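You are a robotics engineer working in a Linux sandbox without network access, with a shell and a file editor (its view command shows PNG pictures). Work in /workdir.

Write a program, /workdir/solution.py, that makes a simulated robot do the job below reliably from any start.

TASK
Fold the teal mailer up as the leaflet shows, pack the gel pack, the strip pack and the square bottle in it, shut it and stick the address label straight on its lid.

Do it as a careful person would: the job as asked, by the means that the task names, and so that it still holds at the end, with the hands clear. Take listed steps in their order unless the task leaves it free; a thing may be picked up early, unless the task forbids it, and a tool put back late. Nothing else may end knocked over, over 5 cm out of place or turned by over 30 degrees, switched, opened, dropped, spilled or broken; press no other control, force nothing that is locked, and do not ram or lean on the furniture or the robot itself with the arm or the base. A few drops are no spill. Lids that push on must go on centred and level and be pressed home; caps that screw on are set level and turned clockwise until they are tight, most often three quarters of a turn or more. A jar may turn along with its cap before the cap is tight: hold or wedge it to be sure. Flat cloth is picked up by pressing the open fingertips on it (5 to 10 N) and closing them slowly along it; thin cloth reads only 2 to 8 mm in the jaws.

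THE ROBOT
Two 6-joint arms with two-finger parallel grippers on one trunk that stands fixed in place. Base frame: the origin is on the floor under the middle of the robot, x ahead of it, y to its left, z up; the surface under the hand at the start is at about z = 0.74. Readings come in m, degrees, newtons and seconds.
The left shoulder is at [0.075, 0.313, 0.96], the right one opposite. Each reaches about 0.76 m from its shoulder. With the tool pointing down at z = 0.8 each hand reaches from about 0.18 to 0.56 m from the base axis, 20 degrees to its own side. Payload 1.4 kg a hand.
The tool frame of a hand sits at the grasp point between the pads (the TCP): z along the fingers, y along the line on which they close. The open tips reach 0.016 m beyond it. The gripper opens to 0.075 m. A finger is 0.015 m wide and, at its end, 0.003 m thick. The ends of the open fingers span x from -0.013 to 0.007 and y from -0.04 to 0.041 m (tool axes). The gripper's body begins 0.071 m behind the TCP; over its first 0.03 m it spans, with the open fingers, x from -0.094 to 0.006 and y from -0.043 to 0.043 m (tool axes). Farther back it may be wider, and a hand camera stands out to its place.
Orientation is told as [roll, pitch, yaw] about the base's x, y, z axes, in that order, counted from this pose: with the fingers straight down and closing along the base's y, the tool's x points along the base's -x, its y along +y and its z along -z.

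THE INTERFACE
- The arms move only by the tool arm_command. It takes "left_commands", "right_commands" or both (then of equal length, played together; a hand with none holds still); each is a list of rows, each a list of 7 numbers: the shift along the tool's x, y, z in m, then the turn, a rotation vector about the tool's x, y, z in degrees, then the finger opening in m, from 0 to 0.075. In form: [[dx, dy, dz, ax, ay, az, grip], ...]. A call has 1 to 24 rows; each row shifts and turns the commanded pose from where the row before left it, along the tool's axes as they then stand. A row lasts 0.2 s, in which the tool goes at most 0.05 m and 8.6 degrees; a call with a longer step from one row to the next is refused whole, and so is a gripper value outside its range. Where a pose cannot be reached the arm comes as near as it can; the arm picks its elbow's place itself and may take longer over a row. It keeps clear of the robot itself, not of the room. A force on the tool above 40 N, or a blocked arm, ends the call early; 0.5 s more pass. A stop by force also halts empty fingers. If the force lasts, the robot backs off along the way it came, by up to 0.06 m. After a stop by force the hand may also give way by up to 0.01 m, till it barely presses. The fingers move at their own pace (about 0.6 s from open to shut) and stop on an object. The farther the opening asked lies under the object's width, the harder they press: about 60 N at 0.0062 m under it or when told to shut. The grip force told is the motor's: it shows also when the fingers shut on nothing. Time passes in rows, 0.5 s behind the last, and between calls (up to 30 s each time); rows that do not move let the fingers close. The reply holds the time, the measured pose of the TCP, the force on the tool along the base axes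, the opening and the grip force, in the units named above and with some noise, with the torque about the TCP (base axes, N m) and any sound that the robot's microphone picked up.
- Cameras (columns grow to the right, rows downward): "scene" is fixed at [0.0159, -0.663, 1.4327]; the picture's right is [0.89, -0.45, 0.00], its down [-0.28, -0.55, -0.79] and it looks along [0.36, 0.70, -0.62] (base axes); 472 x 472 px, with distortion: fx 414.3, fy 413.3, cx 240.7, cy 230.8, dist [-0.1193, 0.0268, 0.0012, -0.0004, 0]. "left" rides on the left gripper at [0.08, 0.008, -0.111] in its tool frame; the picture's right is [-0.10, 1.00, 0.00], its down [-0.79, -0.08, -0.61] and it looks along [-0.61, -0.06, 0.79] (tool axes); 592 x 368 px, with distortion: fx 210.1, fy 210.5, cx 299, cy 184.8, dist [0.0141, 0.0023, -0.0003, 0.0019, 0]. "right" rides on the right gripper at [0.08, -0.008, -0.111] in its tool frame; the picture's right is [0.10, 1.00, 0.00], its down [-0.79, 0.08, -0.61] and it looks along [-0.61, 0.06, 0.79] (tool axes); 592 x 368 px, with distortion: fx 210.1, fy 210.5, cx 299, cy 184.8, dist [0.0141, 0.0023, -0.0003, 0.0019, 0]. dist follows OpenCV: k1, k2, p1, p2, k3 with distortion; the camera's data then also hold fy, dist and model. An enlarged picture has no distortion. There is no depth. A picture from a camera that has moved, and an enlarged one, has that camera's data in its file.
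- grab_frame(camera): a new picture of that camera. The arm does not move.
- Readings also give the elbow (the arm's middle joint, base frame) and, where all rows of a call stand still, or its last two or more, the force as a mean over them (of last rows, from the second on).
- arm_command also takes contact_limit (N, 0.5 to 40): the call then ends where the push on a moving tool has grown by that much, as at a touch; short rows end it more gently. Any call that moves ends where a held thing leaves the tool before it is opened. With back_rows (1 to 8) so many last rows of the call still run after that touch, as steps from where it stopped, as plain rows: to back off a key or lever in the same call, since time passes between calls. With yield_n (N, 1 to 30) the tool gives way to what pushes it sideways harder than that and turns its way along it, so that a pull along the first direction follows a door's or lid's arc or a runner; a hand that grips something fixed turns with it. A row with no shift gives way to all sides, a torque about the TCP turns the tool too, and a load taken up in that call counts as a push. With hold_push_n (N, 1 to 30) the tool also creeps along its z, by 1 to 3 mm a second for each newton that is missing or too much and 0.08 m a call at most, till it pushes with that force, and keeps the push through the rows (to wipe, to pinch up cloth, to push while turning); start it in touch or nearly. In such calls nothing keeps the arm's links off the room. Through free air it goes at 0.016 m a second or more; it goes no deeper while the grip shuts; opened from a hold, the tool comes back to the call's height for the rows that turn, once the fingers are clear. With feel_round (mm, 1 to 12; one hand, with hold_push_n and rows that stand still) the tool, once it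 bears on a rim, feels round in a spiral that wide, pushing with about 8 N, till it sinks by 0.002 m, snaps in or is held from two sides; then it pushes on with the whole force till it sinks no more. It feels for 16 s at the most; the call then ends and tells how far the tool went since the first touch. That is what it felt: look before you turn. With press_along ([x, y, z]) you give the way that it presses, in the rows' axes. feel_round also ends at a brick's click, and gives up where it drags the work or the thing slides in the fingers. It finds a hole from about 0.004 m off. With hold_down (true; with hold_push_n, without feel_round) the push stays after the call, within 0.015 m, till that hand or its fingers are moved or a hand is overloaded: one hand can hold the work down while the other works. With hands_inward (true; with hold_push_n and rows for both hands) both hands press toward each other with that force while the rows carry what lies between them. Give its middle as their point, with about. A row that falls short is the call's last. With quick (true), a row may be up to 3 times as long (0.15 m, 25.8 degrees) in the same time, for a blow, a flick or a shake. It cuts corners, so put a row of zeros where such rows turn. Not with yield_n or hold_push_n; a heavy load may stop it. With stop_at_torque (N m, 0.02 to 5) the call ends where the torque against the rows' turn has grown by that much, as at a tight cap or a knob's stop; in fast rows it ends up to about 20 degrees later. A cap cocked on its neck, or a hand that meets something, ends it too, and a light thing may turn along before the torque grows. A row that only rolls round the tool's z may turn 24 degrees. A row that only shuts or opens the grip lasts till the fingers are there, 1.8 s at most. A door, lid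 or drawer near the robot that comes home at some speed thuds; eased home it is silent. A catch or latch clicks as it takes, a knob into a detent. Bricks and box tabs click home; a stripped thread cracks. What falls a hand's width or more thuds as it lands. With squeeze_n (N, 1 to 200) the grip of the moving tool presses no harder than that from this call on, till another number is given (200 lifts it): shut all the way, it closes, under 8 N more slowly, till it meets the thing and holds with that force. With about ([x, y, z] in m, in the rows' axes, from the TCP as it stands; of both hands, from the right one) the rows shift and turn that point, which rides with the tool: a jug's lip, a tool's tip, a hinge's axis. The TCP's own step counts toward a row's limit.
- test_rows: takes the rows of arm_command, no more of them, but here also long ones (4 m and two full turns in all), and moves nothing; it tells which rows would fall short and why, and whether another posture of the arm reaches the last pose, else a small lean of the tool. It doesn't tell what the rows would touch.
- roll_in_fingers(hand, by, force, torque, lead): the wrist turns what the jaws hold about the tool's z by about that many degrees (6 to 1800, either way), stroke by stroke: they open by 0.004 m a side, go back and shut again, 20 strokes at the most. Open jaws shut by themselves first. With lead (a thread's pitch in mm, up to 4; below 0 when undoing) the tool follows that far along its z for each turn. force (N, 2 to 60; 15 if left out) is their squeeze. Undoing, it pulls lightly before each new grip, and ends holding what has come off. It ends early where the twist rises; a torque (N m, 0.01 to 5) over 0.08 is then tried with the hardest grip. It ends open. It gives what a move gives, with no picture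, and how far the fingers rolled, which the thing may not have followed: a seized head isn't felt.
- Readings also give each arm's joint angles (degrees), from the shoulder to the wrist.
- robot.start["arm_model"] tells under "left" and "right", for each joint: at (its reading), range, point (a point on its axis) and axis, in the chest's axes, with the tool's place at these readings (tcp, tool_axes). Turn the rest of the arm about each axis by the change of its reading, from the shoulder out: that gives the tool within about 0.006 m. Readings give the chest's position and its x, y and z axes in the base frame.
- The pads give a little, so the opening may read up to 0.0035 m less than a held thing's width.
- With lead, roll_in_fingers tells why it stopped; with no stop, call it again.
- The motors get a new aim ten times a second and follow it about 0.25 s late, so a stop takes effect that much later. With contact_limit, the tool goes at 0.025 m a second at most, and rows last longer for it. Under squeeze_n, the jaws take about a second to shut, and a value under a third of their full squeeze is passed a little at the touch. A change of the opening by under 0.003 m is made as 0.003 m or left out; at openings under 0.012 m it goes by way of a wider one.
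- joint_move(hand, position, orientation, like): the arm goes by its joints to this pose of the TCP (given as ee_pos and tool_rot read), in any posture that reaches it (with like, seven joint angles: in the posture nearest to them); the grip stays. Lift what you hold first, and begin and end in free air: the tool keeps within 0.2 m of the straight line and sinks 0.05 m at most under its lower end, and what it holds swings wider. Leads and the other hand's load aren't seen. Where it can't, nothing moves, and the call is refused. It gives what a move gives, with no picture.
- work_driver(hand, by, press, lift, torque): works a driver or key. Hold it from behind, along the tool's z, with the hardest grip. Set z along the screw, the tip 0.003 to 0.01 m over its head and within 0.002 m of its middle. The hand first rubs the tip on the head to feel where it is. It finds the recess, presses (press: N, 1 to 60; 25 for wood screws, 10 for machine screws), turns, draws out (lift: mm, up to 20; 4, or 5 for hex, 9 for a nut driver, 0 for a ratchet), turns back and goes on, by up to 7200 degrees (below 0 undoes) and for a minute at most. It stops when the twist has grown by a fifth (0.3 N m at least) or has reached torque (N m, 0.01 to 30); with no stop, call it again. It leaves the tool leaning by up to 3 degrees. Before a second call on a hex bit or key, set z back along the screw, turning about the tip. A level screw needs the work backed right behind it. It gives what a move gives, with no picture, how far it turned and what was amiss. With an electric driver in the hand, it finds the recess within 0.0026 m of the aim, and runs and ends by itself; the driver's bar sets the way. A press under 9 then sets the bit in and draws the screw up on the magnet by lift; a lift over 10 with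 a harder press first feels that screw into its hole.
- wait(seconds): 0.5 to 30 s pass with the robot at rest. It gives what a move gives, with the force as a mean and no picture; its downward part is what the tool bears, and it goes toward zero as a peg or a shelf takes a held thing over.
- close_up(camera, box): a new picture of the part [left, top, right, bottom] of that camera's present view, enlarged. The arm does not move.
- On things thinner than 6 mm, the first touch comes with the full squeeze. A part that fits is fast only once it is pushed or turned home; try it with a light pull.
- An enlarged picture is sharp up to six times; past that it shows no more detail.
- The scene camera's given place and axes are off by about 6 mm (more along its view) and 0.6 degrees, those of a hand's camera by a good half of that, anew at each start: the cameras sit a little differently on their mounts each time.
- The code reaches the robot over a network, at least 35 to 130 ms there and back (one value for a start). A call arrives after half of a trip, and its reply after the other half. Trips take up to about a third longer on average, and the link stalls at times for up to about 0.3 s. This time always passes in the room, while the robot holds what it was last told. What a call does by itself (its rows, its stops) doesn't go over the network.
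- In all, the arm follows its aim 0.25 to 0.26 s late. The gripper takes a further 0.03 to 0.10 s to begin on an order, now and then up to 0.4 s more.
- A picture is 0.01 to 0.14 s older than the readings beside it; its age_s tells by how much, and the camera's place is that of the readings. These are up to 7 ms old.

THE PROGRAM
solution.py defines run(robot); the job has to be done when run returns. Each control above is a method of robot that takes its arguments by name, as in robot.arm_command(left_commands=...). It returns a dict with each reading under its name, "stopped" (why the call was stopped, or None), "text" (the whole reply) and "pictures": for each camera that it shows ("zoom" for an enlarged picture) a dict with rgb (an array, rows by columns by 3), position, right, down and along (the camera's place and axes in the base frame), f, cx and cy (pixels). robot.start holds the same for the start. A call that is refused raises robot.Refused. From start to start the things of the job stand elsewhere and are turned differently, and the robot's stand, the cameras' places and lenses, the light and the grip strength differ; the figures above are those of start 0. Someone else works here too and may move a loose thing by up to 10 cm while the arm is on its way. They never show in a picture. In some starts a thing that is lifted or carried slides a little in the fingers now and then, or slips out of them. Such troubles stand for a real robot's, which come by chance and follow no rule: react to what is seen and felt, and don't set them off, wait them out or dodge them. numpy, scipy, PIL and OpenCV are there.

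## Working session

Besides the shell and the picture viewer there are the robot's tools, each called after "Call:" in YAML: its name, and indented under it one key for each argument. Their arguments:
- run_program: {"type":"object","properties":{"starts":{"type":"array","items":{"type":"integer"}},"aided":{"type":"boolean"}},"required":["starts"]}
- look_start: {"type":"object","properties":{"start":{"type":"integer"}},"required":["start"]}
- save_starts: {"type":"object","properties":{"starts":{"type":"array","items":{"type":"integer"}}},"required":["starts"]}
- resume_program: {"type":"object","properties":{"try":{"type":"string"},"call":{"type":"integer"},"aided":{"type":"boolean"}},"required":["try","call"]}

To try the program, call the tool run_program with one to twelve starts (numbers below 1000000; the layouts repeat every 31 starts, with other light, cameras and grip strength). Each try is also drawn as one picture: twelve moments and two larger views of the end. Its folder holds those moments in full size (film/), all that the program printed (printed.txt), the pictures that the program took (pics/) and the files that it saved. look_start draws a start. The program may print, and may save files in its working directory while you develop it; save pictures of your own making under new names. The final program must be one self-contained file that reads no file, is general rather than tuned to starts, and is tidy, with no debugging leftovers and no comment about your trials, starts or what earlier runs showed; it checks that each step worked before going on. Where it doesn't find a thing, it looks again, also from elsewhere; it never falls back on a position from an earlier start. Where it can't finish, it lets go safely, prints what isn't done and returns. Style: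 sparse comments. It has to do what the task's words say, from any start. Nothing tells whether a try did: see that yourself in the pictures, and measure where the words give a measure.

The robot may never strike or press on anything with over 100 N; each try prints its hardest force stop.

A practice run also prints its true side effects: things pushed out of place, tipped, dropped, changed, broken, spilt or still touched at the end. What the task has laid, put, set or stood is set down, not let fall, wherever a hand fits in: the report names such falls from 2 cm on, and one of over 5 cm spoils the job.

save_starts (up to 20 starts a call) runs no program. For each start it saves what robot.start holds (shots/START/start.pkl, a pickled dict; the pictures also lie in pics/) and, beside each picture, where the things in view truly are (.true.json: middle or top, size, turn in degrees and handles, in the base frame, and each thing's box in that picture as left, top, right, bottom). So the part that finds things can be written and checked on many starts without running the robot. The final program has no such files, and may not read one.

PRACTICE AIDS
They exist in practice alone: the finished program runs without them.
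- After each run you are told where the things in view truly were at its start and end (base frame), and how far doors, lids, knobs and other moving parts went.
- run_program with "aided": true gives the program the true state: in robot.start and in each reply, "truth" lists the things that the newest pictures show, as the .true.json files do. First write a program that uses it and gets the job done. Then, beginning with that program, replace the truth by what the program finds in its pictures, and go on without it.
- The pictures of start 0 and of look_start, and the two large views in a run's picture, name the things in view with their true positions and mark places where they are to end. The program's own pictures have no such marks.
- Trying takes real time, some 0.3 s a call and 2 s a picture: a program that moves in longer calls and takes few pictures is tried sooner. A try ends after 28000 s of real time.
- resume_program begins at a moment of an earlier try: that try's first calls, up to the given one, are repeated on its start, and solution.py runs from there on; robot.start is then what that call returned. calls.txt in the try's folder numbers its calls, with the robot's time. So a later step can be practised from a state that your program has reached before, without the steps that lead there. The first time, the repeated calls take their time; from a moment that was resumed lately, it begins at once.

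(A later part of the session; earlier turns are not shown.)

```bash
cd /workdir; cat src/a_geom.py src/b_arm.py src/c_model.py
```

```text
"""Folds the teal mailer, packs it, shuts it and labels it. Lengths in mm, angles in degrees."""
import itertools
import re

import cv2
import numpy as np
from scipy.optimize import least_squares
from scipy.spatial import ConvexHull, cKDTree
from scipy.spatial.transform import Rotation

X, Y, Z = np.eye(3)
DOWN = np.diag([-1.0, 1.0, -1.0])
TABLE = 740.0
SIGNS = {count: list(itertools.product((1, -1), repeat=count)) for count in (1, 2, 3)}


class Failure(Exception):
    pass


class NoRoom(Failure):
    pass


# ---------------------------------------------------------------- geometry

def vec(*a):
    return np.array(a, float)


def unit(v):
    v = np.asarray(v, float)
    return v / np.maximum(np.linalg.norm(v, axis=-1, keepdims=True), 1e-12)


def sin(a):
    return np.sin(np.radians(a))


def cos(a):
    return np.cos(np.radians(a))


def bearing(v):
    return float(np.degrees(np.arctan2(v[1], v[0])))


def wrap(a, period=360.0):
    return (a + period / 2) % period - period / 2


def turn(rotvec):
    return cv2.Rodrigues(np.radians(np.asarray(rotvec, float)))[0]


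def rotvec(R):
    return Rotation.from_matrix(R[:3, :3]).as_rotvec(degrees=True)


def pose(p=(0, 0, 0), R=None):
    T = np.eye(4)
    T[:3, 3] = p
    if R is not None:
        T[:3, :3] = R[:3, :3]
    return T


def inv(T):
    return pose(-T[:3, :3].T @ T[:3, 3], T[:3, :3].T)


def apply(T, points):
    return np.asarray(points, float) @ T[:3, :3].T + T[:3, 3]


def about(point, rv):
    R = turn(rv)
    return pose(point - R @ point, R)


def flat(x, y, yaw, z=TABLE):
    return pose((x, y, z), turn(Z * yaw))


def shifted(T, d):
    return pose(T[:3, 3] + d, T)


def blend(A, B, t):
    return pose(A[:3, 3] + t * (B[:3, 3] - A[:3, 3]), A[:3, :3] @ turn(t * rotvec(inv(A) @ B)))


# ---------------------------------------------------------------- arms

WRIST = vec(-44.0, 0, -166.3)
TIP = vec(0, 0, 16.0)
UPPER, FORE, FORE_RISE, DROP = 264.0, np.hypot(245, 60), bearing((245, 60)), 74.0
LOW = vec(-140, -88, 20, -88, -88, -118)
HIGH = vec(140, 118, 175, 88, 88, 118)
STIFFNESS = vec(80, 80, 80, 10, 11, 10) * np.radians(1000)
FRICTION = vec(0.24, 0.54, 0.45, 0.31, 0.37, 0.33)
SIDE = {'left': 1, 'right': -1}


def forward(side, q):
    """Pose of the fingertips for joint angles q."""
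    pitch, rise = q[1] + q[2] + q[3] - 180, 90 + FORE_RISE - q[1] - q[2]
    r = 20 + UPPER * sin(q[1]) + FORE * cos(rise) - DROP * sin(pitch)
    z = 960 + UPPER * cos(q[1]) + FORE * sin(rise) - DROP * cos(pitch)
    R = turn(Z * q[0]) @ turn(Y * pitch) @ turn(X * q[4]) @ turn(Z * q[5]) @ DOWN
    return pose(vec(60 + r * cos(q[0]), 300 * side + r * sin(q[0]), z) + R @ (TIP - WRIST), R)


def inverse(side, T):
    """Joint angles for a fingertip pose, and the room left to the nearest limit."""
    w = apply(T, WRIST - TIP) - (60, 300 * side, 960)
    swing = bearing(w)
    R = turn(-Z * swing) @ T[:3, :3] @ DOWN
    pitch = bearing((R[2, 2], R[0, 2]))
    lean = -np.degrees(np.arcsin(np.clip(R[1, 2], -1, 1)))
    r, z = np.hypot(w[0], w[1]) - 20 + DROP * sin(pitch), w[2] + DROP * cos(pitch)
    d = np.hypot(r, z)
    up = bearing((r, z)) + np.degrees(np.arccos(min(1, (UPPER ** 2 + d * d - FORE ** 2) / (2 * UPPER * d))))
    rise = bearing((r - UPPER * cos(up), z - UPPER * sin(up)))
    q = vec(swing, 90 - up, FORE_RISE + up - rise, pitch + 90 - FORE_RISE + rise, lean, bearing((R[1, 1], R[1, 0])))
    return q, min((q - LOW).min(), (HIGH - q).min()) + min(0, UPPER + FORE - d)


def levers(side, q):
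    """The torque on each joint for a unit push of the fingertips along x, y and z."""
    return np.array([forward(side, q + d)[:3, 3] - forward(side, q)[:3, 3] for d in np.eye(6) / 100]) * np.degrees(100)


def axes(side, q):
    return np.array([rotvec(forward(side, q + d) @ inv(forward(side, q))) for d in np.eye(6) / 100]) * 100


def bent(side, T, push):
    """The pose to command so that the fingertips push like this at T."""
    q = inverse(side, T)[0]
    return forward(side, q + levers(side, q) @ push / STIFFNESS)


class Aim:
    """A waypoint: the fingertips' pose, opening and push, the folds that have changed by then, and what may be touched."""

    def __init__(self, T, grip=None, push=(0, 0, 0), folds=None, touch=(), twist=(0, 0, 0)):
        self.T, self.grip, self.folds, self.touch, self.holds_on = T, grip, folds or {}, touch, False
        self.push, self.twist = np.array(push, float), np.array(twist, float)


class Arm:
    """One arm. Its poses are those of the point between the fingertips."""

    def __init__(self, name, reading):
        self.name, self.side = name, SIDE[name]
        self.bias, self.slack, self.strayed = np.zeros(6), np.zeros(6), False
        self.note(reading)
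        self.grip = min(75.0, self.width)
        self.restart(self.read)

    def note(self, reading):
        R = Rotation.from_euler('xyz', reading[self.name + '_tool_rot'], degrees=True).as_matrix() @ DOWN
        self.read = pose(np.array(reading[self.name + '_ee_pos']) * 1000, R) @ pose(TIP)
        self.width = reading[self.name + '_grip_width'] * 1000

    def restart(self, T):
        self.sent, self.wanted, self.push, self.twist = T, T, np.zeros(3), np.zeros(3)

    def to_true(self, T, bias=None):
        q = inverse(self.side, T)[0]
        return forward(self.side, q + (self.bias if bias is None else bias)) @ inv(forward(self.side, q)) @ T

    def to_read(self, T):
        return self.to_true(T, -self.bias)

    def room(self, T):
        return inverse(self.side, self.to_read(T))[1]

    @property
    def at(self):
        return self.to_true(self.read)

    @property
    def goal(self):
        return self.to_true(self.wanted)

    @property
    def lag(self):
        return np.linalg.norm((self.wanted - self.read)[:3, 3])

    @property
    def force(self):
        """The push of the fingertips, from how far the soft joints have given."""
        q = inverse(self.side, self.read)[0]
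        given = inverse(self.side, self.sent)[0] - q
        A = levers(self.side, q) / (STIFFNESS * FRICTION)[:, None]
        return np.linalg.lstsq(A, given / FRICTION, rcond=None)[0]

    def stiffness(self, along):
        return 1 / (np.square(levers(self.side, inverse(self.side, self.read)[0]) @ along) / STIFFNESS).sum() / np.radians(1)

    def push_for(self, shift):
        """How much more push it takes to make up for this shift of the fingertips."""
        J = levers(self.side, inverse(self.side, self.read)[0])
        return np.linalg.solve(J.T @ (J / STIFFNESS[:, None]) * np.radians(1), shift)

    def commands(self, stations):
        """Poses to command so that the joints, with their give and friction, pass through these stations."""
        last, out = inverse(self.side, self.read)[0], []
        for T, grip, (push, twist) in stations:
            q, room = inverse(self.side, T)
            if room < -12:
                raise Failure(f'the {self.name} arm cannot reach far enough')
            self.slack, last = np.clip(self.slack + (q - last) / 0.25, -1, 1), q
            give = levers(self.side, q) @ push / STIFFNESS if push.any() else 0
            give = give + (axes(self.side, q) @ twist / STIFFNESS if twist.any() else 0)
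            out.append((forward(self.side, np.clip(q + FRICTION * self.slack + give, LOW, HIGH)), grip))
        return out


def row(A, B, grip):
    step = pose(TIP) @ inv(A) @ B @ pose(-TIP)
    return [*map(float, step[:3, 3] / 1000), *map(float, rotvec(step)), float(np.clip(grip, 0, 75)) / 1000]


def rows_needed(A, B, speed, spin):
    step = row(A, B, 0)
    return max(np.linalg.norm(step[:3]) * 5000 / speed, np.linalg.norm(step[3:6]) * 5 / spin)


class Body:
    """Sends fingertip paths of one or both arms to the robot."""

    def __init__(self, robot):
        self.robot = robot
        self.left, self.right = Arm('left', robot.start), Arm('right', robot.start)
        self.clicks = 0

    def note(self, reply):
        for arm in (self.left, self.right):
            arm.note(reply)
            if reply['stopped']:
                arm.restart(arm.read)
                arm.strayed = True
        self.clicks += ''.join(re.findall('heard:.*', reply['text'])).count('click')
        return reply

    def move(self, paths, speed=150, spin=32, rest=0, again=2, **options):
        """Plays lists of poses or aims (arm -> list) in step. Where card springs out of the fingers, it goes on."""
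        stations = {arm: [(arm.wanted, arm.grip, np.array([arm.push, arm.twist]))] for arm in paths}
        count, leg_of_station, leg_of_row = max(map(len, paths.values())), [], []
        for k in range(count):
            legs, n = {}, 1
            for arm, path in paths.items():
                A, g, f = stations[arm][-1]
                aim = path[min(k, len(path) - 1)]
                aim = aim if isinstance(aim, Aim) else Aim(aim)
                B = arm.to_read(aim.T)
                n = max(n, rows_needed(A, B, speed, spin), np.linalg.norm(aim.push - f[0]) / 3)
                legs[arm] = A, B, g, g if aim.grip is None else aim.grip, f, np.array([aim.push, aim.twist])
            n = int(np.ceil(n - 1e-6))
            leg_of_station += [k] * n
            for arm, (A, B, g, h, f, e) in legs.items():
                stations[arm] += [(blend(A, B, t), g + (h - g) * t, f + (e - f) * t) for t in np.arange(1, n + 1) / n]
        tracks = {arm: [(arm.sent, arm.grip)] + arm.commands(s[1:] + s[-1:] * rest) for arm, s in stations.items()}
        rows = {arm: [] for arm in paths}
        for i, k in enumerate(leg_of_station + [count - 1] * rest):
            n = int(max(rows_needed(t[i][0], t[i + 1][0], 240, 42) for t in tracks.values())) + 1
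            leg_of_row += [k] * n
            for arm, t in tracks.items():
                steps = [blend(t[i][0], t[i + 1][0], j / n) for j in range(n + 1)]
                rows[arm] += [row(A, B, t[i + 1][1]) for A, B in zip(steps, steps[1:])]
        for arm in paths:
            arm.sent, (arm.wanted, arm.grip, (arm.push, arm.twist)) = tracks[arm][-1][0], stations[arm][-1]
        holders = {other: [Aim(other.goal, other.grip, other.push)] for other in (self.left, self.right)
                   if other not in paths and other.push.any()}
        for i in range(0, len(leg_of_row), 24):
            part = {arm.name + '_commands': r[i:i + 24] for arm, r in rows.items()}
            reply = self.note(self.robot.arm_command(**part, **options))
            if reply['stopped']:
                if holders:
                    self.move(holders, again=0)
                slipped = re.findall(r'row (\d+).*left the tool', reply['stopped'])
                if slipped and again:
                    done = min(i + int(slipped[0]), len(leg_of_row)) - 1
                    for arm in paths:
                        arm.grip = rows[arm][done][6] * 1000
                    remaining = {arm: path[min(leg_of_row[done], len(path) - 1):] for arm, path in paths.items()}
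                    return self.move(remaining, speed, spin, rest, again - 1, **options)
                break
            for arm in paths:
                short = re.findall(arm.name + r' hand out of reach.*short by ([\d.]+) m', reply['text'])
                arm.strayed |= bool(short)
                if short and float(short[0]) > 0.025:
                    arm.restart(arm.read)
                    raise Failure(f'the {arm.name} hand cannot reach far enough')
        return reply

    def jump(self, arm, T):
        """A move by the joints, which also renews the commanded pose."""
        goal = arm.to_read(T)
        angles = Rotation.from_matrix(goal[:3, :3] @ DOWN).as_euler('xyz', degrees=True)
        try:
            reply = self.robot.joint_move(hand=arm.name, position=(apply(goal, -TIP) / 1000).tolist(),
                                          orientation=angles.tolist())
        except self.robot.Refused:
            return False
        arm.restart(goal)
        arm.strayed = False
        return not self.note(reply)['stopped']


# ---------------------------------------------------------------- the mailer
# Its frame: origin under the middle of the floor, x to the right, y toward the lid.

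HALF = 1.5


def mirrored(half):
    return half + [(-x, y) for x, y in half[::-1]]


def die_cut():
    """name -> (parent, point on the crease, outward direction, outline) in the flat blank."""
    ear = [(95, 56.8), (139.5, 56.8), (143.3, 61), (143.3, 93), (119, 107.3), (95, 109)]
    wing = [(87, 114.3), (92, 114.7), (100, 117.3), (110, 124.5), (120, 135), (128.5, 146.5), (135, 157),
            (135, 191.7), (87, 208.8)]
    flap = [(81.8, 216), (81.8, 246), (80, 254.5), (75.4, 260.7), (69.2, 265), (61, 267)]
    panels = {'floor': (None, (0, 0), (0, 0), mirrored([(98.3, -54), (98.3, 54)])),
              'front': ('floor', (0, -54), (0, -1), mirrored([(95, -111.3), (95, -54)])),
              'back': ('floor', (0, 54), (0, 1), mirrored([(95, 54), (95, 112)])),
              'lid': ('back', (0, 112), (0, 1), mirrored([(87, 112), (87, 216)])),
              'flap': ('lid', (0, 216), (0, 1), mirrored(flap))}
    for s in (1, -1):
        parts = {'front ear': ('front', 95, [(x, -y) for x, y in ear[::-1]]),
                 'back ear': ('back', 95, ear),
                 'wing': ('lid', 87, wing),
                 'outer': ('floor', 98.3, [(98.3, -55), (156.3, -55), (156.3, 55), (98.3, 55)]),
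                 'top': (('outer', s), 156.3, [(156.3, -51), (163, -50.7), (163, 50.7), (156.3, 51)]),
                 'inner': (('top', s), 163, [(163, -50.7), (218.1, -48.4), (218.1, 48.4), (163, 50.7)])}
        for name, (parent, at, outline) in parts.items():
            panels[name, s] = parent, (s * at, 0), (s, 0), [(s * x, y) for x, y in outline[::s]]
    return {name: (parent, vec(*at, HALF), vec(*out, 0), np.array([(*p, HALF) for p in outline]))
            for name, (parent, at, out, outline) in panels.items()}


PANELS = die_cut()
NAMES = list(PANELS)
CREASES = NAMES[1:]


def frames(angles):
    """Where the folds take each panel, in the mailer's frame."""
    out = {'floor': np.eye(4)}
    for name in CREASES:
        parent, at, outward, _ = PANELS[name]
        out[name] = out[parent] @ about(at, vec(outward[1], -outward[0], 0) * angles.get(name, 0))
    return out


def cut_edges(step=4.0):
    """Points along the cut edges: panel index, place and outward direction."""
    found = []
    for k, (name, (_, _, _, outline)) in enumerate(PANELS.items()):
        for a, b in zip(outline, np.roll(outline, -1, 0)):
            n, d = int(np.linalg.norm(b - a) / step), unit(b - a)
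            out = vec(d[1], -d[0], 0)
            for t in (np.arange(n) + 0.5) / max(n, 1):
                p = a + t * (b - a)
                joined = any(cv2.pointPolygonTest(o[3][:, :2].astype('f4'), tuple((p + out / 2)[:2]), False) >= 0
                             for o in PANELS.values())
                notch, tab = name == 'front' and abs(p[0]) < 12, abs(p[0]) > 218 and 16 < abs(p[1]) < 40
                if not (joined or notch or tab):
                    found.append((k, p, out))
    for s in (1, -1):
        for t in (1, -1):
            for y in (21, 26, 31, 36):
                found += [(0, vec(s * 88.8, t * y, HALF), s * X), (0, vec(s * 93.6, t * y, HALF), -s * X)]
            found += [(0, vec(s * 91.2, t * 16.8, HALF), t * Y), (0, vec(s * 91.2, t * 39.6, HALF), -t * Y)]
    for a in (30, 60, 90, 120, 150):
        found.append((1, vec(10.4 * cos(a), 10.4 * sin(a) - 111.3, HALF), -vec(cos(a), sin(a), 0)))
    return [np.array(column) for column in zip(*found)]


EDGE_PANEL, EDGE_AT, EDGE_OUT = cut_edges()
```

```bash
cd /workdir; cat dev/devtools.py dev/build.py exp/e52.py exp/e56.py dev/ed.py dev/last.sh dev/part.sh dev/show.sh
```

```text
import pickle, time, traceback
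np.set_printoptions(precision=1, suppress=True, linewidth=200)
_LOG = open('log.txt', 'w')
class Spy:
    def __init__(self, robot):
        self.r = robot; self.start = robot.start; self.Refused = robot.Refused; self.n = 0; self.base = 0; self.truth = {}; self.last = robot.start
        self.take(robot.start)
    def take(self, r):
        self.fresh = {t['name']: t for t in r.get('truth', [])}
        self.truth.update(self.fresh)
    def __getattr__(self, name):
        def call(**k):
            self.n += 1
            r = getattr(self.r, name)(**k)
            self.take(r)
            if 'clock' in r: self.last = r
            odd = [l for l in r['text'].split('\n') if not l.startswith(('left_', 'right_', 'chest', 'clock', 'right joints', 'left joints')) and 'times; it has' not in l and 'stops so far' not in l and l.strip()]
            if (odd or r['stopped']) and name not in ('grab_frame',): log('   !', name, (r['stopped'] or '')[:70], [o[:150] for o in odd if not o.startswith('stopped')])
            return r
        return call
SPY = None
def log(*a):
    a = [round(float(v), 2) if isinstance(v, (float, np.floating)) else v for v in a]
    print(f'[{SPY.n}]' if SPY else '', *a, file=_LOG, flush=True)
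SHORT = {'teal mailer ' + k: v for k, v in {'front wall': 'front', 'back wall': 'back', 'lid': 'lid', 'tuck flap': 'flap'}.items()}
for _s, _n in ((1, 'right'), (-1, 'left')):
    for _k, _v in {'front ear': 'front ear', 'back ear': 'back ear', 'lid wing': 'wing', 'outer wall': 'outer', 'wall top': 'top', 'inner wall': 'inner'}.items():
        SHORT[f'teal mailer {_n} {_k}'] = (_v, _s)
def nm(n): return n if isinstance(n, str) else {'front ear': 'fe', 'back ear': 'be', 'wing': 'w', 'outer': 'o', 'top': 't', 'inner': 'i'}[n[0]] + 'LR'[n[1] > 0]
def true_folds(fresh=True): return {SHORT[k]: t['now'] for k, t in (SPY.fresh if fresh else SPY.truth).items() if k in SHORT}
def truth_line():
    m = SPY.truth.get('teal mailer')
    if not m: return ''
    return f"{m['centre']} {m['yaw']} t{m['tilt']} " + ' '.join(f'{nm(k)}={v:.0f}' for k, v in true_folds().items() if abs(v) > .5)
def state(job, arm):
    B = inv(job.sight.place)
    return f"{arm.name[0]} at {apply(B, arm.at[:3, 3])} goal {apply(B, arm.goal[:3, 3])} F {B[:3, :3] @ arm.force} w {arm.width:.1f}"
def snap(job, tag, cams=('scene',), focus=None, arm=None):
    got = {}
    for cam in cams:
        if cam == 'scene':
            c, r = focus or ((0, 40, 40), 170)
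            shot = job.sight.zoom('scene', apply(job.sight.place, vec(*c) + r * np.vstack([np.eye(3), -np.eye(3)]) * (1, 1, .6)), 0)
        else: shot = job.sight.shoot(cam)
        got.update(SPY.fresh)
        im = np.ascontiguousarray(shot.rgb[..., ::-1]).astype('u1')
        if cam != 'scene': im = np.ascontiguousarray(im[::-1, ::-1])
        cv2.imwrite(f's{SPY.n:03d}_{tag}.jpg', im)
    SPY.fresh = got
    log(tag, truth_line(), '|', state(job, arm) if arm else '')
def save(job, tag):
    d = {k: v for k, v in vars(job).items() if k not in ('robot', 'body', 'left', 'right', 'sight', 'cards', 'finder')}
    d = {k: ('Pinch', v.name, v.flip, v.along, v.radius, v.slant) if isinstance(v, Pinch) else v for k, v in d.items()}
    pickle.dump(dict(n=SPY.n + SPY.base, job=d, finder=(job.finder.free, job.finder.tints), left=vars(job.left), right=vars(job.right), x=job.sight.x, P=job.sight.P, mount=job.sight.mount,
                     pictures={c: {**p, 'rgb': np.asarray(p['rgb']).shape} for c, p in SPY.start['pictures'].items()}), open(f'state_{tag}.pkl', 'wb'))
    log('SAVED', tag)
def restore(blob):
    import base64
    r = SPY.wait(seconds=0.5)
    d = min((pickle.loads(base64.b64decode(b)) for b in blob), key=lambda d: sum(np.linalg.norm(Arm(n, r).read[:3, 3] - d[n]['read'][:3, 3]) for n in SIDE))
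    SPY.base = d['n']
    SPY.start = {**r, 'pictures': {c: {**p, 'rgb': np.zeros(p['rgb'], 'u1')} for c, p in d['pictures'].items()}}
    job = Job(SPY)
    vars(job).update({k: Pinch(*v[1:]) if isinstance(v, tuple) and v[:1] == ('Pinch',) else v for k, v in d['job'].items()}); vars(job.left).update(d['left']); vars(job.right).update(d['right'])
    job.finder.free, job.finder.tints = d.get('finder', (True, {}))
    job.sight.mount = d['mount']; job.sight.keep(d['x'], d['P']); job.body.note(r)
    return job
def run(robot):
    global SPY
    SPY = Spy(robot); t0 = time.time()
    try:
        experiment(restore(BLOB) if BLOB else Job(SPY))
    except Exception:
        log(traceback.format_exc()); print('EXC')
    log('real', time.time() - t0, 'cpu', time.process_time())
import os
START = int(os.getcwd().split('start')[-1]) if 'start' in os.getcwd() else 0
def ang(*names): f = true_folds(); return ','.join(f'{f[n]:.0f}' if n in f else '?' for n in names)
def tf(name): return true_folds(False).get(name, 0)
def sync(job, place=True, cam='scene'):
    """take the folds (and the place if it has moved) from the truth"""
    for k, v in true_folds(False).items(): job.sight.expect(k, v, 3)
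    m = SPY.truth['teal mailer']; T = flat(m['centre'][0] * 1000, m['centre'][1] * 1000, m['yaw'])
    d = inv(job.sight.place) @ T
    if np.linalg.norm(d[:2, 3]) > 4 or abs(bearing(d[:, 0])) > 1.6: job.sight.expect_place(T, 3); log('moved', d[:2, 3], bearing(d[:, 0]))
def wrench(job, arm):
    q = inverse(arm.side, arm.read)[0]; given = inverse(arm.side, arm.sent)[0] - q
    tau = (given - FRICTION * arm.slack) * STIFFNESS
    W = np.array([rotvec(forward(arm.side, q + d) @ inv(forward(arm.side, q))) for d in np.eye(6) / 100]) * 100
    s = np.linalg.lstsq(np.c_[levers(arm.side, q), W * 100] / (STIFFNESS * FRICTION)[:, None], tau / (STIFFNESS * FRICTION), rcond=0.02)[0]
    B = job.sight.place[:3, :3].T
    return f"F{B @ s[:3]} M{(B @ s[3:] * 10).round()}cNm ft{(B @ SPY.last[arm.name + '_ft_torque'] * 100).round()} dR{B @ rotvec(arm.goal @ inv(arm.at))} dp{B @ (arm.goal - arm.at)[:3, 3]} w{arm.width:.1f}"
def look(job, cam, spread=6):
    S = job.sight; shot = S.shoot(cam); old = S.place
    for k, v in true_folds(False).items(): S.expect(k, v, 2)
    S.expect_place(S.place, spread); r = S.fit([shot], (14, 10, 6, 4, 3)); d = inv(old) @ S.place
    log('look', cam, r, d[:3, 3], bearing(d[:, 0]))
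def true_things(job, edge):
    job.edge = edge
    for n, size in (('gel pack', (90, 48, 17)), ('strip pack', (85, 36, 17)), ('square bottle', (85, 30, 30))):
        t = SPY.truth.get(n)
        if t: job.things[n] = solid(pose(np.array(t['centre']) * 1000, turn(Z * t['yaw'])), size)
    t = SPY.truth['address label']; T = pose(np.array(t['centre']) * 1000, turn(Z * t['yaw']))
    job.things['feeder'] = solid(T @ pose((0, 25, -37)), (120, 143, 75), 15)
def err(job):
    if 'teal mailer' not in SPY.truth: return ''
    m = SPY.truth['teal mailer']; d = inv(flat(m['centre'][0] * 1000, m['centre'][1] * 1000, m['yaw'])) @ job.sight.place
    f = job.sight.folds
    return f"err {d[:3, 3]} {bearing(d[:, 0]):.1f} " + ' '.join(f'{nm(k)}={v:.0f}({f[k] - v:+.0f})' for k, v in true_folds(False).items() if abs(v) > 3 or abs(f[k] - v) > 3)
def why(job, scenes):
    out = []; R = job.room(scenes); k = 0
    for i, scene in enumerate(scenes):
        parts = job.obstacles({k: v for aim in scene.values() for k, v in aim.folds.items()})
        for arm, aim in scene.items():
            for c in np.nonzero(R[k] < job.ROOM * 0.6)[0]:
                what = ['reach', 'table', 'trunk', 'casing', 'finger', 'arms'][c]
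                me = Posture(arm.side, aim.T, aim.grip)
                if c == 3: what += ':' + min((g, nm(n) if n in PANELS else str(n), w) for n, p in parts.items() for g, w in ((hand_gaps(aim.T, aim.grip, p)[0], ''), (me.link_gap(p), '*')))[1]
                if c == 4: what += ':' + min((hand_gaps(aim.T, aim.grip, p)[1], nm(n) if n in PANELS else str(n)) for n, p in parts.items() if n not in aim.touch)[1]
                if c == 0: what += str(inverse(arm.side, aim.T)[0].round())
                out.append(f'{i}{arm.name[0]}.{what}={R[k, c]:.0f}')
            k += 1
    return ' '.join(out[:8])
def off(name, place):
    t = SPY.truth.get(name)
    if place is None or not t: return ''
    return f"at {place[:3, 3] - Z * TABLE} off {place[:2, 3] - np.array(t['centre'][:2]) * 1000} {wrap(bearing(place[:, 0]) - t['yaw'], 360 if name == LABEL else 180):.1f}"
def keep_shots(job, tag, shots):
    out = [dict(camera=s.camera, picture={**s.picture, 'rgb': cv2.imencode('.png', np.asarray(s.picture['rgb']))[1]}, hands=s.hands, T=s.T) for s in shots]
    pickle.dump(dict(shots=out, truth=dict(SPY.truth), x=job.sight.x, P=job.sight.P, mount=job.sight.mount), open(f'shots_{SPY.n:03d}_{tag}.pkl', 'wb'))
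def label_truth(job):
    t, m = SPY.fresh.get('address label'), SPY.truth.get('teal mailer lid')
    if not t: return 'no label'
    b = SPY.truth['teal mailer']
    return f"TRUE label {t['centre']} {t['yaw']} t{t['tilt']} {t['foot_top_z']} lid {m['centre']} {m.get('yaw')} {m['now']} box {b['centre']} {b['yaw']}"
#END
import sys,glob,base64,pickle
src=''.join(open(f).read() for f in sorted(glob.glob('src/*.py')))
blob=None
if len(sys.argv)>2:
    blob=[]
    for p in sys.argv[2:]:
        raw=open(p,'rb').read();blob.append(base64.b64encode(raw));print(p,'resume at call',pickle.loads(raw)['n'])
open('solution.py','w').write(src+open('dev/devtools.py').read()+f'\nBLOB={blob!r}\n'+open(sys.argv[1]).read())
compile(open('solution.py').read(),'s','exec')
def experiment(job):
    job.survey()
    save(job, 'cal')
    for name in sorted(SLOTS, key=lambda n: np.hypot(job.places[n][0, 3] - 60, job.places[n][1, 3] - 400)): job.set_aside(name)
    job.park(job.left)
    save(job, 'clear')
    job.fold_front()
    save(job, 'front')
    job.fold_back()
    save(job, 'back')
    job.fold_sides()
    job.fill()
    save(job, 'packed')
    job.close()
    job.park(job.right); job.park(job.left)
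    snap(job, 'shut', ('scene', 'left', 'right'))
    save(job, 'shut')
    job.stick_label()
    job.park(job.left)
    snap(job, 'end', ('scene',))
def experiment(job):
    for n in SLOTS: job.things.pop(n, None)
    job.sight.expect_place(flat(max(job.edge + 50, 390), 0, -90), 1)
    for n in CREASES: job.sight.expect(n, {'top': 82, 'inner': 98}.get(n[0], 90), 1)
    job.stick_label()
def sub(p,a,b,cnt=1):
    s=open(p).read(); assert a in s,(p,a); open(p,'w').write(s.replace(a,b) if cnt==0 else s.replace(a,b,cnt))
def between(p,a,b,new):
    s=open(p).read(); i=s.index(a); j=s.index(b,i) if b else len(s); open(p,'w').write(s[:i]+new+s[j:])
A,B,M,R,D,E,F=('/workdir/src/'+n+'.py' for n in 'a_geom b_arm c_model c_room d_sight e_job f_fold'.split())
G='/workdir/src/g_lid.py'
#!/bin/bash
# last.sh [n runs] [grep pattern]: compact logs of the newest runs
cd /workdir; date +%T; for d in $(ls -d runs/* | tail -${1:-1}); do echo == $d; grep -E "${2:-.}" $d/log.txt | grep -v "^  \|^Traceback" | sed -E 's/ (fe|be|w)[LR]=[-0-9]+(\([-+0-9]+\))?//g; s/\[0\.[0-9]+, [-0-9.]+, 0.7[0-9]+\] [-0-9.]+//; s/ +/ /g; s/\[ /[/g; s/\.([] ])/\1/g' | cut -c1-${W:-170}; done
#!/bin/bash
# part.sh run_start from-pattern [n lines]
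cd /workdir; sed -n "/$2/,\$p" runs/$1/log.txt | grep -v "^  \|^Traceback" | head -${3:-40} | sed -E 's/ (fe|be|o|t|i)[LR]=(79|8[0-9]|9[0-9]|10[01])(\([-+][0-9]+\))?//g; s/ +/ /g; s/\[ /[/g; s/\.([] ])/\1/g' | cut -c1-${W:-200}
#!/bin/bash
# usage: show.sh [start] [cols] [scale] [glob]
cd /workdir; d=$(ls -d runs/*_start${1:-*} | sort | tail -1); echo $d; date +%T; sed -E 's/ (fe|be|o|t|i)[LR]=(79|8[0-9]|9[0-9]|10[01])//g; s/ +/ /g' $d/log.txt | cut -c1-${W:-260}
rm -f pics/m.png; ls $d/${4:-s*}.jpg >/dev/null 2>&1 && python3 dev/mont.py pics/m.png ${2:-5} ${3:-0.65} $d/${4:-s*}.jpg
```

```bash
cd /workdir; for s in 7 23 3 4 16 30 20 2; do echo == $s; grep -n -E "hover|done|lab" runs/091_start$s/log.txt | tail -22 | cut -c1-220; done
```

```text
== 7
17:[30] find address label 0.99 at [ 475.9 -397.3   75. ] off [-0.1  8.7] 2.0
246:[527] find address label 0.99 at [ 476.7 -397.4   75. ] off [0.7 8.6] 1.8
247:[527] plan labelling [ 1. 31. 32. 37.] [ 6. 47. 19. 50. 50. 50.] 0.0 
253:[538] label 0.98 [ 0.6  6.9  1.5 -7.6  1.6 -7.3 16.2  2.8]
254:[538] hover [ -3.5   7.4 111.8  24.5 -11.9  62.3  39.  -15.3  12.   10.1   5.3  63.2] -9.75 TRUE label [0.381, -0.053, 0.86] -86.0 t52 [0.812, 0.907] lid [0.385, -0.016, 0.797] None 91.2 box [0.384, -0.016, 0.741] -9
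259:[543] label 0.98 [-0.9  5.6  1.7 -9.   1.5 -7.4 15.3  3.2]
260:[543] hover [-33.6  31.7 110.6 -16.9  14.7  59.6  -1.1  -1.2  10.  -18.5  16.4  62. ] -0.54 TRUE label [0.401, -0.018, 0.857] -77.0 t52 [0.809, 0.905] lid [0.385, -0.016, 0.797] None 91.2 box [0.384, -0.016, 0.741] -
261:[543] SAVED hover
263:[545] TRUE label [0.403, -0.02, 0.847] -77.0 t49 [0.801, 0.893] lid [0.385, -0.016, 0.797] None 91.2 box [0.384, -0.016, 0.741] -91.0
265:[548] TRUE label [0.384, -0.03, 0.81] -80.0 t3 [0.796, 0.823] lid [0.389, -0.012, 0.797] None 91.3 box [0.389, -0.012, 0.741] -90.0
269:[554] TRUE label [0.383, -0.035, 0.8] -80.0 t3 [0.796, 0.804] lid [0.388, -0.013, 0.797] None 91.3 box [0.388, -0.013, 0.741] -90.0
272:[564] TRUE label [0.384, -0.034, 0.799] -80.0 t3 [0.796, 0.801] lid [0.389, -0.012, 0.797] None 91.5 box [0.388, -0.012, 0.741] -90.0
274:[570] TRUE label [0.383, -0.034, 0.799] -80.0 t3 [0.796, 0.801] lid [0.388, -0.012, 0.797] None 91.3 box [0.388, -0.012, 0.741] -90.0
279:[577] label 1.0 [ 7.   0.8 -0.1  0.8  0.  10.  -0.2 -0.6]
280:[577] done [ 1.9 -4.2  0.7] 10.01 TRUE label [0.383, -0.034, 0.799] -80.0 t3 [0.796, 0.801] lid [0.388, -0.012, 0.797] None 91.3 box [0.388, -0.012, 0.741] -90.0
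== 23
17:[30] find address label 0.97 at [ 593.8 -247.    75. ] off [7.8 8. ] 1.0
253:[555] find address label 1.0 at [ 597. -242.   75.] off [11. 13.] 1.0
254:[555] plan labelling [-1. 36. 32. 30.] [ 6. 59. 20. 50. 21. 50.] 0.0 
260:[566] label 0.95 [  5.4   5.9   2.7 -10.4  -0.2   0.1  13.7   3. ]
261:[566] hover [  2.5   7.9 103.   17.2  -9.2  51.2  26.  -19.2  12.4  11.1  -1.6  64.9] -1.83 TRUE label [0.368, -0.052, 0.854] -83.0 t46 [0.812, 0.897] lid [0.374, -0.017, 0.797] None 91.2 box [0.373, -0.017, 0.741] -
266:[571] label 0.97 [  4.    4.8   3.  -10.2  -0.1   0.2  14.7   2.9]
267:[571] hover [-22.4  27.2 100.7 -10.1  10.3  48.6  -0.7  -2.6   9.5 -13.6  15.1  62.8] -0.04 TRUE label [0.387, -0.027, 0.852] -81.0 t46 [0.809, 0.895] lid [0.374, -0.017, 0.797] None 91.2 box [0.373, -0.017, 0.741] -
272:[576] label 0.96 [ 4.2  4.9  2.9 -9.4  0.5  0.4 17.   3.1]
273:[576] hover [-21.   29.7 100.2  -9.5  12.9  48.1   0.1  -1.    8.5 -12.2  17.   62.5] 0.5 TRUE label [0.389, -0.028, 0.852] -81.0 t47 [0.809, 0.895] lid [0.374, -0.017, 0.797] None 91.2 box [0.373, -0.017, 0.741] -92
274:[576] SAVED hover
276:[578] TRUE label [0.392, -0.029, 0.844] -82.0 t46 [0.801, 0.886] lid [0.374, -0.017, 0.797] None 91.2 box [0.373, -0.017, 0.741] -92.0
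278:[581] TRUE label [0.375, -0.042, 0.809] -85.0 t2 [0.797, 0.82] lid [0.374, -0.016, 0.797] None 91.2 box [0.374, -0.016, 0.741] -91.0
282:[587] TRUE label [0.375, -0.044, 0.8] -85.0 t3 [0.796, 0.803] lid [0.374, -0.017, 0.797] None 91.3 box [0.374, -0.017, 0.741] -92.0
285:[597] TRUE label [0.375, -0.044, 0.799] -85.0 t3 [0.796, 0.802] lid [0.374, -0.016, 0.797] None 91.4 box [0.374, -0.016, 0.741] -91.0
287:[602] TRUE label [0.375, -0.044, 0.799] -85.0 t3 [0.796, 0.801] lid [0.374, -0.016, 0.797] None 91.4 box [0.373, -0.016, 0.741] -91.0
292:[609] label 1.0 [10.3  4.  -0.1  1.6 -0.6  6.1 -0.1 -0.2]
293:[609] done [6.7 1.4 0.8] 6.09 TRUE label [0.375, -0.044, 0.799] -85.0 t3 [0.797, 0.801] lid [0.374, -0.016, 0.797] None 91.3 box [0.373, -0.016, 0.741] -91.0
== 3
17:[30] find address label 0.94 at [ 587.6 -290.7   75. ] off [3.6 2.3] 1.0
254:[566] find address label 1.0 at [ 589.6 -287.1   75. ] off [5.6 5.9] 1.0
255:[566] plan labelling [-1. 20. 26. 38.] [ 6. 50. 19. 50. 50. 50.] 0.0 
261:[578] label 0.97 [ 3.2  5.1  3.7 -8.5 -0.3 -0.3 14.4  3.3]
262:[578] hover [ -2.1   8.  117.9  16.8 -12.3  63.1  29.8 -25.9  17.2  10.6  -5.2  72.6] -2.17 TRUE label [0.37, -0.043, 0.864] -78.0 t52 [0.816, 0.912] lid [0.378, -0.009, 0.797] None 91.2 box [0.377, -0.009, 0.741] -9
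267:[583] label 0.77 [ 2.4  2.2  2.7 -9.6 -1.4 -0.  11.1  3. ]
268:[583] hover [-33.4  35.1 113.8 -16.5  14.9  58.4  -3.1  -1.3  13.  -19.8  18.7  68. ] -0.2 TRUE label [0.396, -0.011, 0.859] -76.0 t53 [0.811, 0.908] lid [0.378, -0.009, 0.797] None 91.2 box [0.377, -0.009, 0.741] -9
273:[588] label 0.73 [ 2.4  2.   2.6 -9.  -0.4 -0.  13.7  3.4]
274:[588] hover [-31.   34.7 111.2 -14.4  14.5  55.6  -0.7  -2.1   9.9 -17.3  18.1  65.4] -0.0 TRUE label [0.395, -0.014, 0.857] -75.0 t53 [0.808, 0.905] lid [0.378, -0.009, 0.797] None 91.2 box [0.377, -0.009, 0.741] -9
275:[588] SAVED hover
277:[590] TRUE label [0.397, -0.013, 0.848] -76.0 t49 [0.801, 0.894] lid [0.378, -0.009, 0.797] None 91.2 box [0.377, -0.009, 0.741] -90.0
279:[593] TRUE label [0.379, -0.03, 0.811] -80.0 t3 [0.796, 0.825] lid [0.379, -0.008, 0.797] None 91.3 box [0.379, -0.008, 0.741] -90.0
283:[599] TRUE label [0.379, -0.035, 0.8] -80.0 t3 [0.796, 0.803] lid [0.379, -0.008, 0.797] None 91.3 box [0.379, -0.008, 0.741] -90.0
286:[609] TRUE label [0.38, -0.034, 0.799] -80.0 t3 [0.796, 0.802] lid [0.379, -0.008, 0.797] None 91.5 box [0.379, -0.008, 0.741] -90.0
288:[614] TRUE label [0.379, -0.034, 0.799] -80.0 t3 [0.796, 0.802] lid [0.379, -0.008, 0.797] None 91.5 box [0.379, -0.008, 0.741] -90.0
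293:[621] label 1.0 [11.1  3.8  0.2  1.5 -0.5  9.6 -0.4 -0.6]
294:[621] done [ 5.6 -0.3  1.3] 9.58 TRUE label [0.379, -0.034, 0.799] -80.0 t3 [0.796, 0.802] lid [0.379, -0.008, 0.797] None 91.4 box [0.379, -0.008, 0.741] -90.0
== 4
17:[30] find address label 0.98 at [ 369.8 -380.3   75. ] off [ 3.8 -3.3] 1.0
280:[654] find address label 1.0 at [ 367.4 -382.2   75. ] off [ 1.4 -5.2] 0.4
281:[654] plan labelling [ 1. 43. 32. 29.] [ 6. 34. 20. 50. 50. 50.] 0.0 
287:[665] label 0.95 [ 0.6  2.1  3.3 -7.7  1.8 -0.2 21.   4.5]
288:[665] hover [ -1.    3.3  99.4  12.7 -12.4  48.9  21.  -21.5  10.2   6.9  -5.1  61.9] -1.83 TRUE label [0.375, -0.032, 0.852] -81.0 t45 [0.81, 0.893] lid [0.382, -0.002, 0.797] None 91.3 box [0.382, -0.002, 0.741] -8
293:[670] label 0.98 [ 0.4  2.2  4.3 -9.7  0.5 -0.2 16.8  3.7]
294:[670] hover [-20.5  26.8 101.4  -8.4  10.5  50.1   0.4  -1.4  11.6 -12.   15.4  63.9] -0.21 TRUE label [0.396, -0.011, 0.853] -79.0 t45 [0.811, 0.895] lid [0.382, -0.002, 0.797] None 91.3 box [0.382, -0.002, 0.741] -
295:[670] SAVED hover
297:[672] TRUE label [0.397, -0.01, 0.842] -79.0 t44 [0.801, 0.883] lid [0.382, -0.002, 0.797] None 91.3 box [0.382, -0.002, 0.741] -89.0
299:[674] TRUE label [0.383, -0.022, 0.808] -82.0 t3 [0.796, 0.819] lid [0.383, -0.001, 0.797] None 91.3 box [0.383, -0.001, 0.741] -89.0
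303:[680] TRUE label [0.383, -0.025, 0.8] -82.0 t3 [0.796, 0.803] lid [0.383, -0.001, 0.797] None 91.4 box [0.382, -0.001, 0.741] -88.0
306:[689] TRUE label [0.384, -0.025, 0.799] -82.0 t3 [0.796, 0.801] lid [0.383, -0.002, 0.797] None 91.5 box [0.383, -0.002, 0.741] -88.0
308:[694] TRUE label [0.383, -0.025, 0.799] -82.0 t3 [0.796, 0.801] lid [0.383, -0.002, 0.797] None 91.5 box [0.382, -0.002, 0.741] -89.0
313:[701] label 1.0 [ 6.8  2.9  0.1  1.7 -0.6  6.5 -0.4 -0.2]
314:[701] done [ 3.1 -0.4  1. ] 6.5 TRUE label [0.383, -0.025, 0.799] -82.0 t3 [0.796, 0.801] lid [0.383, -0.002, 0.797] None 91.4 box [0.382, -0.002, 0.741] -89.0
== 16
17:[30] find address label 0.98 at [ 575.7 -370.6   75. ] off [-10.3   2.4] 0.0
289:[651] find address label 0.74 at [ 616.1 -375.6   75. ] off [30.1 -2.6] 1.2
290:[653] find address label 0.97 at [ 580.5 -372.    75. ] off [-5.5  1. ] 1.4
291:[655] find address label 0.98 at [ 579.9 -373.3   75. ] off [-6.1 -0.3] 0.6
292:[655] plan labelling [ 1. 21. 32. 40.] [ 7. 56. 13. 50. 50. 50.] 0.14 
298:[666] label 0.98 [-2.4  0.3  0.9 -6.5  0.6 -0.7 16.4  3.3]
299:[666] hover [ -5.3   3.5 116.3  14.9 -16.8  61.9  29.2 -30.5  13.7   8.3  -9.3  69.3] -2.8 TRUE label [0.377, -0.041, 0.862] -78.0 t54 [0.813, 0.911] lid [0.389, -0.009, 0.797] None 91.4 box [0.388, -0.009, 0.741] -8
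304:[671] label 0.97 [-2.8 -0.7  2.  -8.1 -0.  -0.9 14.1  2.7]
305:[671] hover [-32.1  35.5 113.1 -14.   15.   57.7   1.4  -2.5   9.2 -17.5  19.   65.8] -0.56 TRUE label [0.407, -0.014, 0.858] -75.0 t54 [0.808, 0.907] lid [0.389, -0.009, 0.797] None 91.4 box [0.388, -0.009, 0.741] -
310:[676] label 0.96 [-2.4 -0.3  2.  -7.6 -0.3 -0.7 14.2  2.5]
311:[676] hover [-31.4  38.2 114.  -14.4  18.   58.8   1.2  -0.6  10.2 -16.8  20.8  66.9] 0.19 TRUE label [0.409, -0.014, 0.859] -74.0 t54 [0.809, 0.908] lid [0.389, -0.009, 0.797] None 91.4 box [0.388, -0.009, 0.741] -8
312:[676] SAVED hover
314:[678] TRUE label [0.411, -0.014, 0.849] -76.0 t51 [0.801, 0.896] lid [0.389, -0.009, 0.797] None 91.4 box [0.388, -0.009, 0.741] -89.0
316:[681] TRUE label [0.395, -0.03, 0.812] -79.0 t2 [0.798, 0.826] lid [0.393, -0.005, 0.798] None 90.8 box [0.393, -0.005, 0.741] -90.0
320:[687] TRUE label [0.394, -0.036, 0.8] -79.0 t3 [0.797, 0.803] lid [0.391, -0.007, 0.797] None 91.4 box [0.391, -0.007, 0.741] -90.0
323:[697] TRUE label [0.394, -0.036, 0.799] -79.0 t3 [0.797, 0.802] lid [0.392, -0.006, 0.797] None 91.4 box [0.391, -0.006, 0.741] -90.0
325:[703] TRUE label [0.394, -0.036, 0.799] -79.0 t3 [0.796, 0.802] lid [0.392, -0.006, 0.797] None 91.4 box [0.391, -0.006, 0.741] -90.0
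330:[710] label 1.0 [14.7  5.3  0.3  1.5 -0.8 10.1 -0.2 -0.4]
331:[710] done [8.6 1.5 1.1] 10.12 TRUE label [0.394, -0.036, 0.799] -79.0 t3 [0.796, 0.802] lid [0.391, -0.006, 0.797] None 91.2 box [0.391, -0.006, 0.741] -90.0
== 30
17:[30] find address label 0.81 at [ 490.  -289.2   75. ] off [10.  10.8] 2.4
93:[220] plan rolling [-3. 31.] [ 39.  36. 147.   6.   4.  50.] 0.32 0r.casing:address label=6
317:[736] find address label 0.98 at [ 489.7 -287.5   75. ] off [ 9.7 12.5] 2.0
318:[736] plan labelling [ 1. 43. 32. 28.] [ 8. 34. 20. 50. 50. 50.] 0.0 
324:[747] label 0.99 [  3.8   1.    3.7 -10.5  -0.3  -0.3  14.9   3. ]
325:[747] hover [  0.7   5.3 101.1  14.5 -10.4  51.1  22.6 -19.2  13.5   8.3  -2.7  64.8] -2.01 TRUE label [0.381, -0.049, 0.853] -84.0 t45 [0.812, 0.894] lid [0.388, -0.017, 0.797] None 91.2 box [0.388, -0.017, 0.741] -
330:[752] label 0.98 [  4.3   0.8   5.5 -10.5  -0.3  -0.4  15.5   2.7]
331:[752] hover [-20.5  27.3  99.8  -9.3  11.8  49.6  -0.5  -0.4  11.3 -12.5  16.2  63.4] -0.02 TRUE label [0.402, -0.027, 0.852] -82.0 t44 [0.811, 0.892] lid [0.388, -0.017, 0.797] None 91.2 box [0.388, -0.017, 0.741] -
332:[752] SAVED hover
334:[754] TRUE label [0.402, -0.026, 0.84] -82.0 t42 [0.801, 0.879] lid [0.388, -0.017, 0.797] None 91.2 box [0.388, -0.017, 0.741] -91.0
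336:[756] TRUE label [0.389, -0.036, 0.808] -85.0 t2 [0.797, 0.819] lid [0.387, -0.016, 0.797] None 91.1 box [0.387, -0.016, 0.741] -91.0
340:[762] TRUE label [0.389, -0.038, 0.8] -85.0 t3 [0.797, 0.804] lid [0.387, -0.017, 0.797] None 91.3 box [0.387, -0.017, 0.741] -91.0
343:[771] TRUE label [0.389, -0.038, 0.799] -85.0 t3 [0.797, 0.801] lid [0.388, -0.017, 0.797] None 91.5 box [0.387, -0.017, 0.741] -91.0
345:[776] TRUE label [0.389, -0.038, 0.799] -85.0 t3 [0.796, 0.801] lid [0.387, -0.017, 0.797] None 91.4 box [0.387, -0.017, 0.741] -91.0
350:[783] label 1.0 [ 3.8  4.5  0.2  1.5 -0.5  5.2 -0.1 -0.2]
351:[783] done [0.6 1.6 1. ] 5.25 TRUE label [0.389, -0.038, 0.799] -85.0 t3 [0.797, 0.801] lid [0.387, -0.017, 0.797] None 91.4 box [0.387, -0.017, 0.741] -91.0
== 20
17:[30] find address label 0.99 at [ 507.7 -393.2   75. ] off [ 8.7 -2.2] -1.0
245:[536] find address label 1.0 at [ 511.1 -390.    75. ] off [12.1  1. ] 0.0
246:[536] plan labelling [-1. 37. 32. 28.] [ 6. 57. 20. 50. 50. 50.] 0.0 
252:[547] label 0.93 [ 2.4  0.1  2.3 -8.6  0.5  0.1 18.   3.5]
253:[547] hover [ -0.1   0.6 101.6  12.8 -14.7  51.9  21.2 -24.6  13.4   7.7  -8.3  64.7] -1.38 TRUE label [0.366, -0.038, 0.855] -80.0 t45 [0.814, 0.897] lid [0.377, -0.008, 0.797] None 91.3 box [0.376, -0.008, 0.741] -
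258:[552] label 0.99 [ 1.1 -1.   3.1 -9.5  0.4  0.1 17.9  3.6]
259:[552] hover [-20.8  25.5 100.1  -8.7   9.6  49.   -0.   -2.1  10.5 -12.6  14.7  63. ] -0.39 TRUE label [0.39, -0.017, 0.852] -78.0 t45 [0.811, 0.894] lid [0.377, -0.008, 0.797] None 91.3 box [0.376, -0.008, 0.741] -8
260:[552] SAVED hover
262:[554] TRUE label [0.393, -0.017, 0.842] -78.0 t45 [0.801, 0.884] lid [0.377, -0.008, 0.797] None 91.3 box [0.376, -0.008, 0.741] -88.0
264:[556] TRUE label [0.378, -0.031, 0.808] -81.0 t2 [0.797, 0.82] lid [0.377, -0.008, 0.797] None 91.1 box [0.376, -0.008, 0.741] -88.0
268:[562] TRUE label [0.375, -0.037, 0.8] -82.0 t3 [0.796, 0.803] lid [0.374, -0.011, 0.797] None 91.4 box [0.373, -0.011, 0.741] -89.0
271:[572] TRUE label [0.375, -0.037, 0.799] -82.0 t3 [0.796, 0.802] lid [0.374, -0.011, 0.797] None 91.5 box [0.374, -0.011, 0.741] -89.0
273:[577] TRUE label [0.374, -0.037, 0.799] -82.0 t3 [0.796, 0.802] lid [0.374, -0.011, 0.797] None 91.4 box [0.373, -0.011, 0.741] -89.0
278:[584] label 1.0 [ 8.8  2.9 -0.   1.2 -0.5  6.   0.1 -0.2]
279:[584] done [5.3 0.2 0.5] 6.0 TRUE label [0.374, -0.037, 0.799] -82.0 t3 [0.796, 0.802] lid [0.374, -0.011, 0.797] None 91.4 box [0.373, -0.011, 0.741] -89.0
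== 2
17:[30] find address label 0.91 at [ 482.4 -389.7   75. ] off [-8.6 -8.7] -1.0
310:[740] find address label 0.98 at [ 479.8 -391.3   75. ] off [-11.2 -10.3] -1.4
311:[740] plan labelling [-1. 32. 25. 31.] [ 6. 56. 20. 50. 50. 50.] 0.0 
317:[752] label 0.97 [-0.8 -2.4  2.6 -9.4 -0.6  0.3 14.8  3.3]
318:[752] hover [ -2.5   3.3 108.2  12.3 -14.4  55.6  22.3 -26.2  14.8   7.2  -8.1  68.1] -1.25 TRUE label [0.381, -0.029, 0.858] -79.0 t48 [0.814, 0.902] lid [0.391, 0.002, 0.797] None 91.2 box [0.391, 0.002, 0.741] -89
323:[757] label 0.98 [-1.9 -3.   3.1 -9.2  0.2  0.5 17.4  3.6]
324:[757] hover [-24.1  30.9 105.7 -11.5  13.2  52.4  -1.4  -1.   11.9 -14.5  17.5  66.4] 0.37 TRUE label [0.408, -0.005, 0.856] -77.0 t47 [0.812, 0.899] lid [0.391, 0.002, 0.797] None 91.2 box [0.391, 0.002, 0.741] -89.
325:[757] SAVED hover
327:[759] TRUE label [0.409, -0.009, 0.843] -79.0 t45 [0.801, 0.885] lid [0.391, 0.002, 0.797] None 91.2 box [0.391, 0.002, 0.741] -89.0
329:[762] TRUE label [0.398, -0.023, 0.809] -82.0 t3 [0.797, 0.821] lid [0.392, 0.003, 0.797] None 91.3 box [0.392, 0.003, 0.741] -88.0
333:[768] TRUE label [0.398, -0.026, 0.8] -82.0 t3 [0.797, 0.803] lid [0.392, 0.003, 0.797] None 91.3 box [0.392, 0.003, 0.741] -88.0
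336:[779] TRUE label [0.398, -0.026, 0.8] -82.0 t3 [0.797, 0.803] lid [0.392, 0.003, 0.797] None 91.5 box [0.392, 0.003, 0.741] -88.0
338:[785] TRUE label [0.398, -0.026, 0.8] -82.0 t3 [0.797, 0.803] lid [0.392, 0.003, 0.797] None 91.4 box [0.391, 0.003, 0.741] -88.0
343:[792] label 1.0 [12.6  7.2  0.5  1.5 -1.1  5.8 -0.4 -0.2]
344:[792] done [8.8 4.9 1.3] 5.82 TRUE label [0.398, -0.026, 0.8] -82.0 t3 [0.797, 0.803] lid [0.392, 0.003, 0.797] None 91.4 box [0.391, 0.003, 0.741] -88.0
```

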